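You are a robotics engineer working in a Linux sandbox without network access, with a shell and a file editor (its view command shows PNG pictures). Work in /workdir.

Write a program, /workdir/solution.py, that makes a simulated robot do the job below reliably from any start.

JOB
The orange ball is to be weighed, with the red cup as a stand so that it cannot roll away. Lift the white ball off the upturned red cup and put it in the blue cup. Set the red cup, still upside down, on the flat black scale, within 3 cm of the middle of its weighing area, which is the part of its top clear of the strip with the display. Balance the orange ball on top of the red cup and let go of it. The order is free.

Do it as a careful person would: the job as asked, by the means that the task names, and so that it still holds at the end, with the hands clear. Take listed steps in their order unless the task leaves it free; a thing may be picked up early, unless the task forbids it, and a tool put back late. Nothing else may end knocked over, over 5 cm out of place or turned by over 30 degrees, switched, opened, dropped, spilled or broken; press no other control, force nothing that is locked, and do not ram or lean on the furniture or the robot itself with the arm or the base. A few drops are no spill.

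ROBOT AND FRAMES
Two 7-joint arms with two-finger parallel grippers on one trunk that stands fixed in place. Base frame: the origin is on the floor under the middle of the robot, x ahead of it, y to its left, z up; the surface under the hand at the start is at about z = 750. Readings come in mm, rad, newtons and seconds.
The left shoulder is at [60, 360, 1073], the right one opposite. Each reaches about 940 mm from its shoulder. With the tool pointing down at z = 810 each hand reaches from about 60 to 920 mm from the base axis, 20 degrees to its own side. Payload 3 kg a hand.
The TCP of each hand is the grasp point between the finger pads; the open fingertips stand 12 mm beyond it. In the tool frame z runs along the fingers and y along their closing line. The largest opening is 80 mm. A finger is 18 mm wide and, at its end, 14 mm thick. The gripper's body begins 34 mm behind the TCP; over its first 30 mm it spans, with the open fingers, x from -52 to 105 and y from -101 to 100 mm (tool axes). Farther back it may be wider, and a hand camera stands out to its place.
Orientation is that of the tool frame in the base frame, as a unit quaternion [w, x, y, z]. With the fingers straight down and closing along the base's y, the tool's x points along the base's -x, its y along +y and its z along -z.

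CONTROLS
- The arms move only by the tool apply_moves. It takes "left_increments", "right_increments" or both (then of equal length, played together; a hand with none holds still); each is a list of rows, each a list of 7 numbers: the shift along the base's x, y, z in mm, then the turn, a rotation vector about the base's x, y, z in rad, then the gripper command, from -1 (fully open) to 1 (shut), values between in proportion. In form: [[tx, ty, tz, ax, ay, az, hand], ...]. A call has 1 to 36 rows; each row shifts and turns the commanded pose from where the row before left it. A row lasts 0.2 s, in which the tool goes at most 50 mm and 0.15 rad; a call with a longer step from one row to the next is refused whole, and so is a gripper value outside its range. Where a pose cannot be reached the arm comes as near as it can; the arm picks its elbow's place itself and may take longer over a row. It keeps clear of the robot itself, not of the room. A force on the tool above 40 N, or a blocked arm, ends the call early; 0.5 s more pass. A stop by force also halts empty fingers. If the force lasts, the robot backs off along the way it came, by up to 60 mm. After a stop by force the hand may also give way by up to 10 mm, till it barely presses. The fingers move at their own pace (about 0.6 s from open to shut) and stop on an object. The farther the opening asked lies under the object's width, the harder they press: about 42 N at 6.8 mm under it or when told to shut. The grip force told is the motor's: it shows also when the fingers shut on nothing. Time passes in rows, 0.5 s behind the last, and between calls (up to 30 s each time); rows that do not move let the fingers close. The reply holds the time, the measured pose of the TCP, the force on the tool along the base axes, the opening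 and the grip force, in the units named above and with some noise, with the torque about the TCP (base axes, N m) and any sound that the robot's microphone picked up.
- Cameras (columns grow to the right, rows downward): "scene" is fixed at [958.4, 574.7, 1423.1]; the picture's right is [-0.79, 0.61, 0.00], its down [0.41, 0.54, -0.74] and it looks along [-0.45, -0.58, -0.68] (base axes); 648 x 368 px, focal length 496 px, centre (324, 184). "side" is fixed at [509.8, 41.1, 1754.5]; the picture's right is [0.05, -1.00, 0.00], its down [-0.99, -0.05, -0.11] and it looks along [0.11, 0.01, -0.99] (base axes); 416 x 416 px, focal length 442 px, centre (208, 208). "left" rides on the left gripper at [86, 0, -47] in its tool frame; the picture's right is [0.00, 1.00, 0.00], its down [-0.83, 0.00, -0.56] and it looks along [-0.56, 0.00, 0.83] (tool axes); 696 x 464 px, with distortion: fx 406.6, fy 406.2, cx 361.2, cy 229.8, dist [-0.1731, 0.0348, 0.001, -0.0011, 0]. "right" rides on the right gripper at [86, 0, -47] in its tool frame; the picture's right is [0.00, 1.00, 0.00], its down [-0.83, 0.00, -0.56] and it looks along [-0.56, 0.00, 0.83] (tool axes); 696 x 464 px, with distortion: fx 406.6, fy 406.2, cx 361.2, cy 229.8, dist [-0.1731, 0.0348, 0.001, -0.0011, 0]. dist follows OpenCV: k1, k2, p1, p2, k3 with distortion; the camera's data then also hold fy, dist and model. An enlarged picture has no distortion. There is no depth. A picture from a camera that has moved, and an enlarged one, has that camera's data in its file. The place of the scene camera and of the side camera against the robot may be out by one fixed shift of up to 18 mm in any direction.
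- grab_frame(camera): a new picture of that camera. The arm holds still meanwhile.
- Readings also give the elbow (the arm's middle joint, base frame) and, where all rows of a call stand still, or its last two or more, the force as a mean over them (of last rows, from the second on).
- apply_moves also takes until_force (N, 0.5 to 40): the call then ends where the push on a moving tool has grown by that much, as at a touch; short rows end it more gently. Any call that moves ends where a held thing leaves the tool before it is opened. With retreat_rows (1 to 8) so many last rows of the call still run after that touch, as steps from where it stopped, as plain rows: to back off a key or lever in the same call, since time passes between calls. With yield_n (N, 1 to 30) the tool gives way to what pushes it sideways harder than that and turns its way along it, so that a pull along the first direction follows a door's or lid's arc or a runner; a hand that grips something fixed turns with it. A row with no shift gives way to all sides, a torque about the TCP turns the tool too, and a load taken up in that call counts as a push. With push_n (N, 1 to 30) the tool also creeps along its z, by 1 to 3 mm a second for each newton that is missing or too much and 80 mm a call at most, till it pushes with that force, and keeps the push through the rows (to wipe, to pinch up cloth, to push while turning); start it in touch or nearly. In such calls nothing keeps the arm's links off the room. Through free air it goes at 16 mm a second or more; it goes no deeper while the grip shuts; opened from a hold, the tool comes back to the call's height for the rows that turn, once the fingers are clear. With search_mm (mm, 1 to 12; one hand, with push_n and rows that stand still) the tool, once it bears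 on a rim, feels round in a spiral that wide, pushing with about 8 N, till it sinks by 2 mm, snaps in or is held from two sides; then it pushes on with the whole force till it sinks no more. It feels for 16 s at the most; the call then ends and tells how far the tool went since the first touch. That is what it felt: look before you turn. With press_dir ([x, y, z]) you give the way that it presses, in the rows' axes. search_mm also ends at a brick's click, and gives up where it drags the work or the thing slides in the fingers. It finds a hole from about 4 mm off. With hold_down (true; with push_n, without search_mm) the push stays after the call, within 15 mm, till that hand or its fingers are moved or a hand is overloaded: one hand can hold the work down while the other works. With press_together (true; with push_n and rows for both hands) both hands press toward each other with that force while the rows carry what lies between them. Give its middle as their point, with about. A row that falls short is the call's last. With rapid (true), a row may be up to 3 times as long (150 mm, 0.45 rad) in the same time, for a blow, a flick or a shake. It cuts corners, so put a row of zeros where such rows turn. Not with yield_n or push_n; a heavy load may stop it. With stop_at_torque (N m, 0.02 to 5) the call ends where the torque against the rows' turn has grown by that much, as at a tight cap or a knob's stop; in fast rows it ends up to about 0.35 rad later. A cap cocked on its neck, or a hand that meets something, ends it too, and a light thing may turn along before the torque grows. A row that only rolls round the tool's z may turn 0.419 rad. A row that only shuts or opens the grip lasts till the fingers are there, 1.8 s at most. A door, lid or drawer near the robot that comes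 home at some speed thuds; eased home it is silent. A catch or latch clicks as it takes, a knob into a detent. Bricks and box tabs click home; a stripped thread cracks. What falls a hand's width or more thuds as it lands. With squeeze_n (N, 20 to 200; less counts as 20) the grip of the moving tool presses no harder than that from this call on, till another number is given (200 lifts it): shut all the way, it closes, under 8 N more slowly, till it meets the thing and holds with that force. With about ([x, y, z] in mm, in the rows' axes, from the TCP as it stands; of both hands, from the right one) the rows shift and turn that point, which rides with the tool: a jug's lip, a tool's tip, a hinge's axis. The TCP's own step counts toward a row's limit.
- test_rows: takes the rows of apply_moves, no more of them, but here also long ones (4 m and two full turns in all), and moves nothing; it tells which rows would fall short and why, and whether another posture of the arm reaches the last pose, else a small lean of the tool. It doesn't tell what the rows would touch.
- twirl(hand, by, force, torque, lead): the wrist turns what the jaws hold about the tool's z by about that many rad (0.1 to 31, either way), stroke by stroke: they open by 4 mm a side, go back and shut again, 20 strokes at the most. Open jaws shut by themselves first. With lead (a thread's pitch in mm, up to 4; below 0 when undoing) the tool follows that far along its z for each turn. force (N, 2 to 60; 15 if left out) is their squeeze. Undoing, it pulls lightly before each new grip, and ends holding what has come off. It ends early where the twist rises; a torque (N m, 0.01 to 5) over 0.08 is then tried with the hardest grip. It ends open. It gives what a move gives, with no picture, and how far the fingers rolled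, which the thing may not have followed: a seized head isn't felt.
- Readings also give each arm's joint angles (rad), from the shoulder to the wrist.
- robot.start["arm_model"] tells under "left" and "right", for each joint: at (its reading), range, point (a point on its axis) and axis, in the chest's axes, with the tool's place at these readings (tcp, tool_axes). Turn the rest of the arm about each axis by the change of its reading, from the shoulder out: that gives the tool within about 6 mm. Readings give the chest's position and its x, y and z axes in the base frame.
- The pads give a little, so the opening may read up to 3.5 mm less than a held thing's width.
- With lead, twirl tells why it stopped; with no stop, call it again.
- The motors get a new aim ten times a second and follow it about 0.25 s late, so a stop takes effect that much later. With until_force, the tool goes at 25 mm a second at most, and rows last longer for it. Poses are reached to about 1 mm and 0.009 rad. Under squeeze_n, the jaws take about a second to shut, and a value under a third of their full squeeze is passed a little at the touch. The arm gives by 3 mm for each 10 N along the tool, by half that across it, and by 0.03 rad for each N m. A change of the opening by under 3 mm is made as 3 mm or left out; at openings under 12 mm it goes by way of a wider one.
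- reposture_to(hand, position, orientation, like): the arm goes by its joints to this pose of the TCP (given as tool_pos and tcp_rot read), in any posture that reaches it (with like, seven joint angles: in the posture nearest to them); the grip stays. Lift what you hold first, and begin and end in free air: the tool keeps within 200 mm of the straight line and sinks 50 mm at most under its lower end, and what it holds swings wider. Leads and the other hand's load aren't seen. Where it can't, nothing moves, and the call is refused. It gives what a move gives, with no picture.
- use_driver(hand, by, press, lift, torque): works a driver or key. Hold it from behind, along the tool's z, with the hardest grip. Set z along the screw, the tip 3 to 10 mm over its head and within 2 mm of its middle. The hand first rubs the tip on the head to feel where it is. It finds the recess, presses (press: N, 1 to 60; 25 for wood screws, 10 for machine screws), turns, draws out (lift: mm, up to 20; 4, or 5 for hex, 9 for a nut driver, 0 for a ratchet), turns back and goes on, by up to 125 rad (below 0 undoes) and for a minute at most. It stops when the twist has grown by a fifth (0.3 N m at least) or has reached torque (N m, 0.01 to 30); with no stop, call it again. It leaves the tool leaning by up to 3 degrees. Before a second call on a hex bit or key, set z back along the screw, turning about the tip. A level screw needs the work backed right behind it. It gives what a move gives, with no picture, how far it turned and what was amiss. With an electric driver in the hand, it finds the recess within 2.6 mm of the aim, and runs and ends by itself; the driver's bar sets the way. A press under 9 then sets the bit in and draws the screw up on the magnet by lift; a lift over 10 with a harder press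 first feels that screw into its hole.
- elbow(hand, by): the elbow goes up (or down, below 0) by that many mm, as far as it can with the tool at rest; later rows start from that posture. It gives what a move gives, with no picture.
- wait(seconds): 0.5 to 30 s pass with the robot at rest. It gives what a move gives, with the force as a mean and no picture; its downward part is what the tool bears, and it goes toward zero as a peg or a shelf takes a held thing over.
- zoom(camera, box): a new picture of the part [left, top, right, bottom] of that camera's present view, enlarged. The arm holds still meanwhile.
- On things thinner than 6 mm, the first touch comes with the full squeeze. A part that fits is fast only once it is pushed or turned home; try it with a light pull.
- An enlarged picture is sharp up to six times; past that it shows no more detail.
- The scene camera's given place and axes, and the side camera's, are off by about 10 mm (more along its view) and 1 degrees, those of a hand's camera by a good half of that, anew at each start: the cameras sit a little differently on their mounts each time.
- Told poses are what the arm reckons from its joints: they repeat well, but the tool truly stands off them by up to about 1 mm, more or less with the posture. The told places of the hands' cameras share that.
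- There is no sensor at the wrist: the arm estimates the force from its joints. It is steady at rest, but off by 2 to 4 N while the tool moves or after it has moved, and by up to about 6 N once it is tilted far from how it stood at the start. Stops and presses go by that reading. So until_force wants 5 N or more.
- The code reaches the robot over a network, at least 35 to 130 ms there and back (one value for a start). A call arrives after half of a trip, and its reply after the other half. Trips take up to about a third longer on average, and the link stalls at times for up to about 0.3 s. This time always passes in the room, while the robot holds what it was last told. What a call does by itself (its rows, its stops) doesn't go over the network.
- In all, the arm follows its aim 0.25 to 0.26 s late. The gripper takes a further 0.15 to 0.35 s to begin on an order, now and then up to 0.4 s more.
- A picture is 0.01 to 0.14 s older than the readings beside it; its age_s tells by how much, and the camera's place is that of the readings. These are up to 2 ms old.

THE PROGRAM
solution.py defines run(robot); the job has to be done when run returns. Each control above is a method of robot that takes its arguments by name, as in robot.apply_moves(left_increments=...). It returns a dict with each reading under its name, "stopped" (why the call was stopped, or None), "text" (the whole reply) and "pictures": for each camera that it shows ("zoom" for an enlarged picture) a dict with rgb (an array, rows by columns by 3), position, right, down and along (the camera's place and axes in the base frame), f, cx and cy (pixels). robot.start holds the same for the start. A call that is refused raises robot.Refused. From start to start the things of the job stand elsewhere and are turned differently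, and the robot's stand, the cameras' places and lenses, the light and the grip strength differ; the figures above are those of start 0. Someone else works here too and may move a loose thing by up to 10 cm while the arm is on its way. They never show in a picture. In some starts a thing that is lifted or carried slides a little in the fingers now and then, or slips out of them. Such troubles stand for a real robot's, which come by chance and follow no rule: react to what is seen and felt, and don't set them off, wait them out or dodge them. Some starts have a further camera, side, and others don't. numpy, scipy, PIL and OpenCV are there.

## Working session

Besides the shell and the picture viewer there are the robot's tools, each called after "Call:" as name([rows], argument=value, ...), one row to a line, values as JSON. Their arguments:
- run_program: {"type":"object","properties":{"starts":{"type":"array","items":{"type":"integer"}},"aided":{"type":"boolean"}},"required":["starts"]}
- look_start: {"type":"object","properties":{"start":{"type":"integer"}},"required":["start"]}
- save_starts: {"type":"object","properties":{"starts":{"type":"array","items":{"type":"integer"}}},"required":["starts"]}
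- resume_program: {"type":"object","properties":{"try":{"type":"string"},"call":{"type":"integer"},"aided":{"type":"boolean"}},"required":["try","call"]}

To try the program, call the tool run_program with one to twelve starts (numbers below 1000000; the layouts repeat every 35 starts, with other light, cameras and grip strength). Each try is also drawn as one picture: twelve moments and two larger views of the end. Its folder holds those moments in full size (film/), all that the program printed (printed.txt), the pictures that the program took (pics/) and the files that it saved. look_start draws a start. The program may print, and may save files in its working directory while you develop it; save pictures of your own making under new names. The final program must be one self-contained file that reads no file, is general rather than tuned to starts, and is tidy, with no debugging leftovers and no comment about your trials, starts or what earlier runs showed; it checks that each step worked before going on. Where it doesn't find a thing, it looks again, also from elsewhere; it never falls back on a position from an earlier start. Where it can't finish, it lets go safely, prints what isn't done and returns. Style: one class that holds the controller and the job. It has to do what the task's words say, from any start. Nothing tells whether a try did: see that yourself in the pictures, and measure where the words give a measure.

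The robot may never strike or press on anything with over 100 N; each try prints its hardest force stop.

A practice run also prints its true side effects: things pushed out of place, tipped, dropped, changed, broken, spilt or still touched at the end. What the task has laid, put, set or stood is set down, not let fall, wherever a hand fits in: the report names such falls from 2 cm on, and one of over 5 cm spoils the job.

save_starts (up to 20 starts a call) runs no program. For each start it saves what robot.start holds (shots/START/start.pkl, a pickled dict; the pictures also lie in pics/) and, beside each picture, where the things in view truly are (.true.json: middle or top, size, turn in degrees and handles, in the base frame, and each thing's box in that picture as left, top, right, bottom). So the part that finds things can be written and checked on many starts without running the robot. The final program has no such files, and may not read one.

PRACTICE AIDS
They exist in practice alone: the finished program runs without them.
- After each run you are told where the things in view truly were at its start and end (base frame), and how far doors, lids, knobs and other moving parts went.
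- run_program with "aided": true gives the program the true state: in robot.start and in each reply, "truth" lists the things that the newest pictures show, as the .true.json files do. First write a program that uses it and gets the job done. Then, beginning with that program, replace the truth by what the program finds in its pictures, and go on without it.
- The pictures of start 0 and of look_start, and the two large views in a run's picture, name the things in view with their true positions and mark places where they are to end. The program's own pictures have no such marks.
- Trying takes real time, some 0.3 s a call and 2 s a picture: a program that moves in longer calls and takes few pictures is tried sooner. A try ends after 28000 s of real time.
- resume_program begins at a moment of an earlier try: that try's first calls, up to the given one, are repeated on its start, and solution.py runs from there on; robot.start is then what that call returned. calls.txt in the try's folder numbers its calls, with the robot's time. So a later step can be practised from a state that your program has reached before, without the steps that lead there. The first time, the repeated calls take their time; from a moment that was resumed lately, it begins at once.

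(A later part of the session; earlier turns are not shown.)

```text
truly, at the start (base frame, mm): table tennis ball middle [687.0, 270.0, 816.0], turned -90.0 degrees; small plastic cup middle [808.0, 123.0, 772.0], turned -48.0 degrees; small plastic cup middle [687.0, 270.0, 774.0], turned -90.0 degrees; bench scale pan top [678.0, -260.0, 768.0], turned -90.0 degrees; table tennis ball middle [665.0, 5.0, 774.0], turned -90.0 degrees; upturned red cup top [687.0, 270.0, 796.0], turned -90.0 degrees; bench scale tare button middle [574.0, -315.0, 769.0], slid to -0.0 (shut 0.0, open 2.0); bench scale middle [660.0, -260.0, 759.0], turned -90.0 degrees; table tennis ball middle [648.0, -80.0, 774.0], turned -90.0 degrees; battery tester spring contact middle [608.0, -423.0, 775.0], slid to -0.0 (shut 0.0, open 4.0); ball tray middle [660.0, -40.0, 764.0], turned -90.0 degrees; small plastic cup middle [780.0, -90.0, 772.0], turned -90.0 degrees; top left parts cabinet drawer middle [937.0, -240.0, 998.0], slid to 0.0 (shut 0.0, open 125.0); battery tester middle [630.0, -460.0, 767.0], turned -90.0 degrees; yellow link wire middle [681.0, 356.0, 755.0]; second left parts cabinet drawer middle [937.0, -240.0, 925.0], slid to 0.0 (shut 0.0, open 125.0)
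truly, at the end (base frame, mm): table tennis ball middle [808.0, 123.0, 772.0], turned -92.0 degrees; small plastic cup middle [808.0, 123.0, 772.0], turned -48.0 degrees; small plastic cup middle [680.0, -261.0, 790.0], turned -90.0 degrees; bench scale pan top [678.0, -260.0, 768.0], turned -90.0 degrees; table tennis ball middle [681.0, -261.0, 832.0], turned -15.0 degrees; upturned red cup top [680.0, -261.0, 812.0], turned -90.0 degrees; cleaning cloth middle [400.0, -468.0, 753.0], its own corners [[292.0, -377.0, 756.0], [307.0, -576.0, 754.0], [506.0, -559.0, 753.0], [491.0, -360.0, 753.0]], 100% lying open; bench scale tare button middle [574.0, -315.0, 769.0], slid to -0.0 (shut 0.0, open 2.0); battery tester spring contact middle [608.0, -423.0, 775.0], slid to -0.0 (shut 0.0, open 4.0); battery tester slider middle [608.0, -491.0, 779.0], slid to -0.0 (shut 0.0, open 12.0); battery tester middle [630.0, -460.0, 767.0], turned -90.0 degrees; barrel power plug middle [620.0, 497.0, 761.0], turned -124.0 degrees; taped wire joint middle [641.0, 446.0, 755.0], turned -104.0 degrees; barrel power jack middle [646.0, 479.0, 760.0], turned -124.0 degrees; yellow link wire middle [681.0, 356.0, 755.0]; bench scale middle [660.0, -260.0, 759.0], turned -90.0 degrees
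truly, parts that move: bench scale tare button slides from 0 (shut) to 2 (open) mm: -0 at the start, -0 to -0 on the way, -0 at the end; battery tester spring contact slides from 0 (shut) to 4 (open) mm: -0 at the start, -0 to -0 on the way, -0 at the end; top left parts cabinet drawer slides from 0 (shut) to 125 (open) mm: 0 at the start, 0 to 0 on the way, 0 at the end; second left parts cabinet drawer slides from 0 (shut) to 125 (open) mm: 0 at the start, 0 to 0 on the way, 0 at the end; battery tester slider slides from 0 (shut) to 12 (open) mm: -0 at the start, -0 to -0 on the way, -0 at the end; motor shaft turns from 0 (shut) to 360 (open) degrees: -0 at the start, -0 to -0 on the way, -0 at the end; tool box clasp turns from 0 (shut) to 80 (open) degrees: 0 at the start, 0 to 0 on the way, 0 at the end; tool box handle turns from 0 (shut) to 90 (open) degrees: -0 at the start, -0 to -0 on the way, -0 at the end
Done: the white ball in the blue cup
Done: the red cup upside down in the middle of the scale
Done: the orange ball on top of the red cup

start 1034: the program ran to its end; ended at 229 s after 143 calls; force stops 0; side effects: none; picture: runs/015_start1034/film.png
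truly, at the start (base frame, mm): table tennis ball middle [637.0, 320.0, 816.0], turned -90.0 degrees; small plastic cup middle [760.0, 170.0, 772.0], turned -38.0 degrees; small plastic cup middle [637.0, 320.0, 774.0], turned -90.0 degrees; bench scale pan top [628.0, -210.0, 768.0], turned -90.0 degrees; table tennis ball middle [615.0, 55.0, 774.0], turned -90.0 degrees; upturned red cup top [637.0, 320.0, 796.0], turned -90.0 degrees; top left parts cabinet drawer middle [887.0, -189.0, 998.0], slid to 0.0 (shut 0.0, open 125.0); top second parts cabinet drawer middle [887.0, -286.0, 998.0], slid to 0.0 (shut 0.0, open 125.0); aa battery middle [889.0, -288.0, 988.0], turned 0.0 degrees; second left parts cabinet drawer middle [887.0, -189.0, 925.0], slid to 0.0 (shut 0.0, open 125.0); second second parts cabinet drawer middle [887.0, -286.0, 925.0], slid to 0.0 (shut 0.0, open 125.0); top third parts cabinet drawer middle [887.0, -383.0, 998.0], slid to 0.0 (shut 0.0, open 125.0); washer middle [889.0, -287.0, 909.0], turned 0.0 degrees; bench scale middle [610.0, -210.0, 759.0], turned -90.0 degrees; third left parts cabinet drawer middle [887.0, -189.0, 852.0], slid to 0.0 (shut 0.0, open 125.0); bench scale tare button middle [524.0, -265.0, 769.0], slid to -0.0 (shut 0.0, open 2.0)
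truly, at the end (base frame, mm): table tennis ball middle [760.0, 170.0, 772.0], turned -86.0 degrees; small plastic cup middle [760.0, 170.0, 772.0], turned -38.0 degrees; small plastic cup middle [627.0, -213.0, 790.0], turned -90.0 degrees; bench scale pan top [628.0, -210.0, 768.0], turned -90.0 degrees; table tennis ball middle [627.0, -213.0, 832.0], turned -30.0 degrees; upturned red cup top [627.0, -213.0, 812.0], turned -90.0 degrees; cleaning cloth middle [350.0, -418.0, 753.0], its own corners [[242.0, -327.0, 756.0], [257.0, -525.0, 754.0], [456.0, -509.0, 753.0], [441.0, -310.0, 753.0]], 100% lying open; battery tester slider middle [558.0, -441.0, 779.0], slid to -0.0 (shut 0.0, open 12.0); battery tester spring contact middle [558.0, -373.0, 775.0], slid to -0.0 (shut 0.0, open 4.0); bench scale tare button middle [524.0, -265.0, 769.0], slid to -0.0 (shut 0.0, open 2.0); battery tester middle [580.0, -410.0, 767.0], turned -90.0 degrees; taped wire joint middle [591.0, 496.0, 755.0], turned -104.0 degrees; barrel power plug middle [570.0, 547.0, 761.0], turned -124.0 degrees; barrel power jack middle [596.0, 529.0, 760.0], turned -124.0 degrees; yellow link wire middle [631.0, 406.0, 755.0]; white return wire middle [639.0, 427.0, 754.0]
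truly, parts that move: top left parts cabinet drawer slides from 0 (shut) to 125 (open) mm: 0 at the start, 0 to 0 on the way, 0 at the end; top second parts cabinet drawer slides from 0 (shut) to 125 (open) mm: 0 at the start, 0 to 0 on the way, 0 at the end; second left parts cabinet drawer slides from 0 (shut) to 125 (open) mm: 0 at the start, 0 to 0 on the way, 0 at the end; second second parts cabinet drawer slides from 0 (shut) to 125 (open) mm: 0 at the start, 0 to 0 on the way, 0 at the end; top third parts cabinet drawer slides from 0 (shut) to 125 (open) mm: 0 at the start, 0 to 0 on the way, 0 at the end; third left parts cabinet drawer slides from 0 (shut) to 125 (open) mm: 0 at the start, 0 to 0 on the way, 0 at the end; bench scale tare button slides from 0 (shut) to 2 (open) mm: -0 at the start, -0 to -0 on the way, -0 at the end; battery tester slider slides from 0 (shut) to 12 (open) mm: -0 at the start, -0 to -0 on the way, -0 at the end
Done: the white ball in the blue cup
Done: the red cup upside down in the middle of the scale
Done: the orange ball on top of the red cup

start 1035: the program ran to its end; ended at 245 s after 144 calls; force stops 0; side effects: none; picture: runs/015_start1035/film.png
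truly, at the start (base frame, mm): table tennis ball middle [687.0, 320.0, 816.0], turned -90.0 degrees; small plastic cup middle [786.0, 94.0, 772.0], turned 115.0 degrees; small plastic cup middle [687.0, 320.0, 774.0], turned -90.0 degrees; bench scale pan top [678.0, -210.0, 768.0], turned -90.0 degrees; table tennis ball middle [665.0, 55.0, 774.0], turned -90.0 degrees; upturned red cup top [687.0, 320.0, 796.0], turned -90.0 degrees; top left parts cabinet drawer middle [937.0, -189.0, 998.0], slid to 0.0 (shut 0.0, open 125.0); table tennis ball middle [648.0, -30.0, 774.0], turned -90.0 degrees; second left parts cabinet drawer middle [937.0, -189.0, 925.0], slid to 0.0 (shut 0.0, open 125.0); top second parts cabinet drawer middle [937.0, -286.0, 998.0], slid to 0.0 (shut 0.0, open 125.0); aa battery middle [939.0, -288.0, 988.0], turned 0.0 degrees; bench scale middle [660.0, -210.0, 759.0], turned -90.0 degrees; tool box clasp middle [841.0, 9.0, 825.0], turned to 0.0 degrees (shut 0.0, open 80.0); yellow link wire middle [681.0, 406.0, 755.0]; small plastic cup middle [780.0, -40.0, 772.0], turned -90.0 degrees; white return wire middle [689.0, 427.0, 754.0]
truly, at the end (base frame, mm): table tennis ball middle [786.0, 94.0, 772.0], turned -103.0 degrees; small plastic cup middle [786.0, 94.0, 772.0], turned 115.0 degrees; small plastic cup middle [681.0, -210.0, 790.0], turned -90.0 degrees; bench scale pan top [678.0, -210.0, 768.0], turned -90.0 degrees; table tennis ball middle [681.0, -210.0, 832.0], turned -29.0 degrees; upturned red cup top [681.0, -210.0, 812.0], turned -90.0 degrees; cleaning cloth middle [400.0, -418.0, 753.0], its own corners [[292.0, -327.0, 756.0], [307.0, -525.0, 754.0], [506.0, -509.0, 753.0], [491.0, -310.0, 753.0]],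 100% lying open; battery tester slider middle [608.0, -441.0, 779.0], slid to -0.0 (shut 0.0, open 12.0); battery tester spring contact middle [608.0, -373.0, 775.0], slid to -0.0 (shut 0.0, open 4.0); bench scale tare button middle [574.0, -265.0, 769.0], slid to -0.0 (shut 0.0, open 2.0); battery tester middle [630.0, -410.0, 767.0], turned -90.0 degrees; barrel power plug middle [620.0, 547.0, 761.0], turned -124.0 degrees; taped wire joint middle [641.0, 496.0, 755.0], turned -104.0 degrees; barrel power jack middle [646.0, 529.0, 760.0], turned -124.0 degrees; yellow link wire middle [681.0, 406.0, 755.0]; white return wire middle [689.0, 427.0, 754.0]
truly, parts that move: top left parts cabinet drawer slides from 0 (shut) to 125 (open) mm: 0 at the start, 0 to 0 on the way, 0 at the end; second left parts cabinet drawer slides from 0 (shut) to 125 (open) mm: 0 at the start, 0 to 0 on the way, 0 at the end; top second parts cabinet drawer slides from 0 (shut) to 125 (open) mm: 0 at the start, 0 to 0 on the way, 0 at the end; tool box clasp turns from 0 (shut) to 80 (open) degrees: 0 at the start, 0 to 0 on the way, 0 at the end; battery tester slider slides from 0 (shut) to 12 (open) mm: -0 at the start, -0 to -0 on the way, -0 at the end; battery tester spring contact slides from 0 (shut) to 4 (open) mm: -0 at the start, -0 to -0 on the way, -0 at the end; bench scale tare button slides from 0 (shut) to 2 (open) mm: -0 at the start, -0 to -0 on the way, -0 at the end; motor shaft turns from 0 (shut) to 360 (open) degrees: -0 at the start, -0 to -0 on the way, -0 at the end
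Done: the white ball in the blue cup
Done: the red cup upside down in the middle of the scale
Done: the orange ball on top of the red cup

start 1036: the program ran to its end; ended at 207 s after 140 calls; force stops 0; side effects: none; picture: runs/015_start1036/film.png
truly, at the start (base frame, mm): table tennis ball middle [637.0, 220.0, 816.0], turned -90.0 degrees; small plastic cup middle [703.0, 62.0, 772.0], turned -82.0 degrees; small plastic cup middle [637.0, 220.0, 774.0], turned -90.0 degrees; bench scale pan top [628.0, -310.0, 768.0], turned -90.0 degrees; table tennis ball middle [615.0, -45.0, 774.0], turned -90.0 degrees; upturned red cup top [637.0, 220.0, 796.0], turned -90.0 degrees; yellow link wire middle [631.0, 306.0, 755.0]; table tennis ball middle [598.0, -130.0, 774.0], turned -90.0 degrees; white return wire middle [639.0, 327.0, 754.0]; motor shaft middle [689.0, 351.0, 778.0], turned to -0.0 degrees (shut 0.0, open 360.0); taped wire joint middle [591.0, 396.0, 755.0], turned -104.0 degrees; bench scale tare button middle [524.0, -365.0, 769.0], slid to -0.0 (shut 0.0, open 2.0); bench scale middle [610.0, -310.0, 759.0], turned -90.0 degrees; spare wire connector middle [593.0, 411.0, 753.0], turned -148.0 degrees; barrel power jack middle [596.0, 429.0, 760.0], turned -124.0 degrees; stepper motor middle [698.0, 355.0, 762.0], turned -70.0 degrees
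truly, at the end (base frame, mm): table tennis ball middle [703.0, 62.0, 771.0], turned -105.0 degrees; small plastic cup middle [703.0, 62.0, 772.0], turned -82.0 degrees; small plastic cup middle [631.0, -311.0, 790.0], turned -90.0 degrees; bench scale pan top [628.0, -310.0, 768.0], turned -90.0 degrees; table tennis ball middle [631.0, -312.0, 832.0], turned -30.0 degrees; upturned red cup top [631.0, -311.0, 812.0], turned -90.0 degrees; bench scale tare button middle [524.0, -365.0, 769.0], slid to -0.0 (shut 0.0, open 2.0); cleaning cloth middle [350.0, -518.0, 753.0], its own corners [[242.0, -427.0, 756.0], [257.0, -625.0, 754.0], [456.0, -609.0, 753.0], [441.0, -410.0, 753.0]], 100% lying open; battery tester spring contact middle [558.0, -473.0, 775.0], slid to -0.0 (shut 0.0, open 4.0); battery tester slider middle [558.0, -541.0, 779.0], slid to -0.0 (shut 0.0, open 12.0); barrel power jack middle [596.0, 429.0, 760.0], turned -124.0 degrees; taped wire joint middle [591.0, 396.0, 755.0], turned -104.0 degrees; battery tester middle [580.0, -510.0, 767.0], turned -90.0 degrees; bench scale middle [610.0, -310.0, 759.0], turned -90.0 degrees; yellow link wire middle [631.0, 306.0, 755.0]; white return wire middle [639.0, 327.0, 754.0]
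truly, parts that move: motor shaft turns from 0 (shut) to 360 (open) degrees: -0 at the start, -0 to -0 on the way, -0 at the end; bench scale tare button slides from 0 (shut) to 2 (open) mm: -0 at the start, -0 to -0 on the way, -0 at the end; battery tester slider slides from 0 (shut) to 12 (open) mm: -0 at the start, -0 to -0 on the way, -0 at the end; tool box clasp turns from 0 (shut) to 80 (open) degrees: 0 at the start, 0 to 0 on the way, 0 at the end; tool box handle turns from 0 (shut) to 90 (open) degrees: -0 at the start, -0 to -0 on the way, -0 at the end; tool box lid turns from 0 (shut) to 100 (open) degrees: -0 at the start, -0 to -0 on the way, -0 at the end; second left parts cabinet drawer slides from 0 (shut) to 125 (open) mm: 0 at the start, 0 to 0 on the way, 0 at the end; third left parts cabinet drawer slides from 0 (shut) to 125 (open) mm: 0 at the start, 0 to 0 on the way, 0 at the end
Done: the white ball in the blue cup
Done: the red cup upside down in the middle of the scale
Done: the orange ball on top of the red cup

start 1037: the program ran to its end; ended at 213 s after 143 calls; force stops 0; side effects: none; picture: runs/015_start1037/film.png
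truly, at the start (base frame, mm): table tennis ball middle [687.0, 270.0, 816.0], turned -90.0 degrees; small plastic cup middle [665.0, 115.0, 772.0], turned -140.0 degrees; small plastic cup middle [687.0, 270.0, 774.0], turned -90.0 degrees; bench scale pan top [678.0, -260.0, 768.0], turned -90.0 degrees; table tennis ball middle [665.0, 5.0, 774.0], turned -90.0 degrees; upturned red cup top [687.0, 270.0, 796.0], turned -90.0 degrees; table tennis ball middle [648.0, -80.0, 774.0], turned -90.0 degrees; top left parts cabinet drawer middle [937.0, -239.0, 998.0], slid to 0.0 (shut 0.0, open 125.0); tool box clasp middle [841.0, -41.0, 825.0], turned to 0.0 degrees (shut 0.0, open 80.0); ball tray middle [660.0, -40.0, 764.0], turned -90.0 degrees; small plastic cup middle [780.0, -90.0, 772.0], turned -90.0 degrees; bench scale middle [660.0, -260.0, 759.0], turned -90.0 degrees; second left parts cabinet drawer middle [937.0, -239.0, 925.0], slid to 0.0 (shut 0.0, open 125.0); tool box handle middle [900.0, -45.0, 846.0], turned to -0.0 degrees (shut 0.0, open 90.0); bench scale tare button middle [574.0, -315.0, 769.0], slid to -0.0 (shut 0.0, open 2.0); top second parts cabinet drawer middle [937.0, -336.0, 998.0], slid to 0.0 (shut 0.0, open 125.0)
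truly, at the end (base frame, mm): table tennis ball middle [665.0, 115.0, 772.0], turned -108.0 degrees; small plastic cup middle [665.0, 115.0, 772.0], turned -140.0 degrees; small plastic cup middle [676.0, -261.0, 790.0], turned -92.0 degrees; bench scale pan top [678.0, -260.0, 768.0], turned -90.0 degrees; table tennis ball middle [677.0, -261.0, 832.0], turned -29.0 degrees; upturned red cup top [676.0, -261.0, 812.0], turned -92.0 degrees; cleaning cloth middle [400.0, -468.0, 753.0], its own corners [[292.0, -377.0, 756.0], [307.0, -575.0, 754.0], [506.0, -559.0, 753.0], [491.0, -360.0, 753.0]], 100% lying open; bench scale tare button middle [574.0, -315.0, 769.0], slid to -0.0 (shut 0.0, open 2.0); battery tester slider middle [608.0, -491.0, 779.0], slid to -0.0 (shut 0.0, open 12.0); battery tester middle [630.0, -460.0, 767.0], turned -90.0 degrees; taped wire joint middle [641.0, 446.0, 755.0], turned -104.0 degrees; barrel power jack middle [646.0, 479.0, 760.0], turned -124.0 degrees; yellow link wire middle [681.0, 356.0, 755.0]; bench scale middle [660.0, -260.0, 759.0], turned -90.0 degrees; white return wire middle [689.0, 377.0, 754.0]; orange extension wire middle [684.0, 483.0, 760.0]
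truly, parts that move: top left parts cabinet drawer slides from 0 (shut) to 125 (open) mm: 0 at the start, 0 to 0 on the way, 0 at the end; tool box clasp turns from 0 (shut) to 80 (open) degrees: 0 at the start, 0 to 0 on the way, 0 at the end; second left parts cabinet drawer slides from 0 (shut) to 125 (open) mm: 0 at the start, 0 to 0 on the way, 0 at the end; tool box handle turns from 0 (shut) to 90 (open) degrees: -0 at the start, -0 to -0 on the way, -0 at the end; bench scale tare button slides from 0 (shut) to 2 (open) mm: -0 at the start, -0 to -0 on the way, -0 at the end; top second parts cabinet drawer slides from 0 (shut) to 125 (open) mm: 0 at the start, 0 to 0 on the way, 0 at the end; battery tester spring contact slides from 0 (shut) to 4 (open) mm: -0 at the start, -0 to -0 on the way, -0 at the end; battery tester slider slides from 0 (shut) to 12 (open) mm: -0 at the start, -0 to -0 on the way, -0 at the end
Done: the white ball in the blue cup
Done: the red cup upside down in the middle of the scale
Done: the orange ball on top of the red cup

start 1038: the program ran to its end; ended at 234 s after 143 calls; force stops 0; side effects: none; picture: runs/015_start1038/film.png
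truly, at the start (base frame, mm): table tennis ball middle [637.0, 270.0, 816.0], turned -90.0 degrees; small plastic cup middle [750.0, 43.0, 772.0], turned -90.0 degrees; small plastic cup middle [637.0, 270.0, 774.0], turned -90.0 degrees; bench scale pan top [628.0, -260.0, 768.0], turned -90.0 degrees; table tennis ball middle [615.0, 5.0, 774.0], turned -90.0 degrees; upturned red cup top [637.0, 270.0, 796.0], turned -90.0 degrees; top left parts cabinet drawer middle [887.0, -240.0, 998.0], slid to 0.0 (shut 0.0, open 125.0); yellow link wire middle [631.0, 356.0, 755.0]; top second parts cabinet drawer middle [887.0, -337.0, 998.0], slid to 0.0 (shut 0.0, open 125.0); white return wire middle [639.0, 377.0, 754.0]; motor shaft middle [689.0, 401.0, 778.0], turned to -0.0 degrees (shut 0.0, open 360.0); aa battery middle [889.0, -338.0, 988.0], turned 0.0 degrees; taped wire joint middle [591.0, 446.0, 755.0], turned -104.0 degrees; bench scale middle [610.0, -260.0, 759.0], turned -90.0 degrees; spare wire connector middle [593.0, 461.0, 753.0], turned -148.0 degrees; barrel power jack middle [596.0, 479.0, 760.0], turned -124.0 degrees
truly, at the end (base frame, mm): table tennis ball middle [753.0, 43.0, 772.0], turned -106.0 degrees; small plastic cup middle [753.0, 43.0, 772.0], turned -90.0 degrees; small plastic cup middle [628.0, -261.0, 790.0], turned -90.0 degrees; bench scale pan top [628.0, -260.0, 768.0], turned -90.0 degrees; table tennis ball middle [629.0, -261.0, 832.0], turned -29.0 degrees; upturned red cup top [628.0, -261.0, 812.0], turned -90.0 degrees; cleaning cloth middle [350.0, -468.0, 753.0], its own corners [[242.0, -377.0, 756.0], [257.0, -575.0, 754.0], [456.0, -559.0, 753.0], [441.0, -360.0, 753.0]], 100% lying open; battery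 tester spring contact middle [558.0, -423.0, 775.0], slid to -0.0 (shut 0.0, open 4.0); bench scale tare button middle [524.0, -315.0, 769.0], slid to -0.0 (shut 0.0, open 2.0); battery tester slider middle [558.0, -491.0, 779.0], slid to -0.0 (shut 0.0, open 12.0); battery tester middle [580.0, -460.0, 767.0], turned -90.0 degrees; barrel power jack middle [596.0, 479.0, 760.0], turned -124.0 degrees; yellow link wire middle [631.0, 356.0, 755.0]; white return wire middle [639.0, 377.0, 754.0]; bench scale middle [610.0, -260.0, 759.0], turned -90.0 degrees; stepper motor middle [698.0, 405.0, 762.0], turned -70.0 degrees
truly, parts that move: top left parts cabinet drawer slides from 0 (shut) to 125 (open) mm: 0 at the start, 0 to 0 on the way, 0 at the end; top second parts cabinet drawer slides from 0 (shut) to 125 (open) mm: 0 at the start, 0 to 0 on the way, 0 at the end; motor shaft turns from 0 (shut) to 360 (open) degrees: -0 at the start, -0 to -0 on the way, -0 at the end; battery tester spring contact slides from 0 (shut) to 4 (open) mm: -0 at the start, -0 to -0 on the way, -0 at the end; bench scale tare button slides from 0 (shut) to 2 (open) mm: -0 at the start, -0 to -0 on the way, -0 at the end; battery tester slider slides from 0 (shut) to 12 (open) mm: -0 at the start, -0 to -0 on the way, -0 at the end; tool box clasp turns from 0 (shut) to 80 (open) degrees: 0 at the start, 0 to 0 on the way, 0 at the end; tool box handle turns from 0 (shut) to 90 (open) degrees: -0 at the start, -0 to -0 on the way, -0 at the end
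Done: the white ball in the blue cup
Done: the red cup upside down in the middle of the scale
Done: the orange ball on top of the red cup
```

```bash
cd /workdir && cmp main.py solution.py && wc -l solution.py && python -m py_compile solution.py && echo ok && grep -nE "open\(|pickle|imwrite|truth|np\.load|json" solution.py
```

```text
1085 solution.py
ok
```

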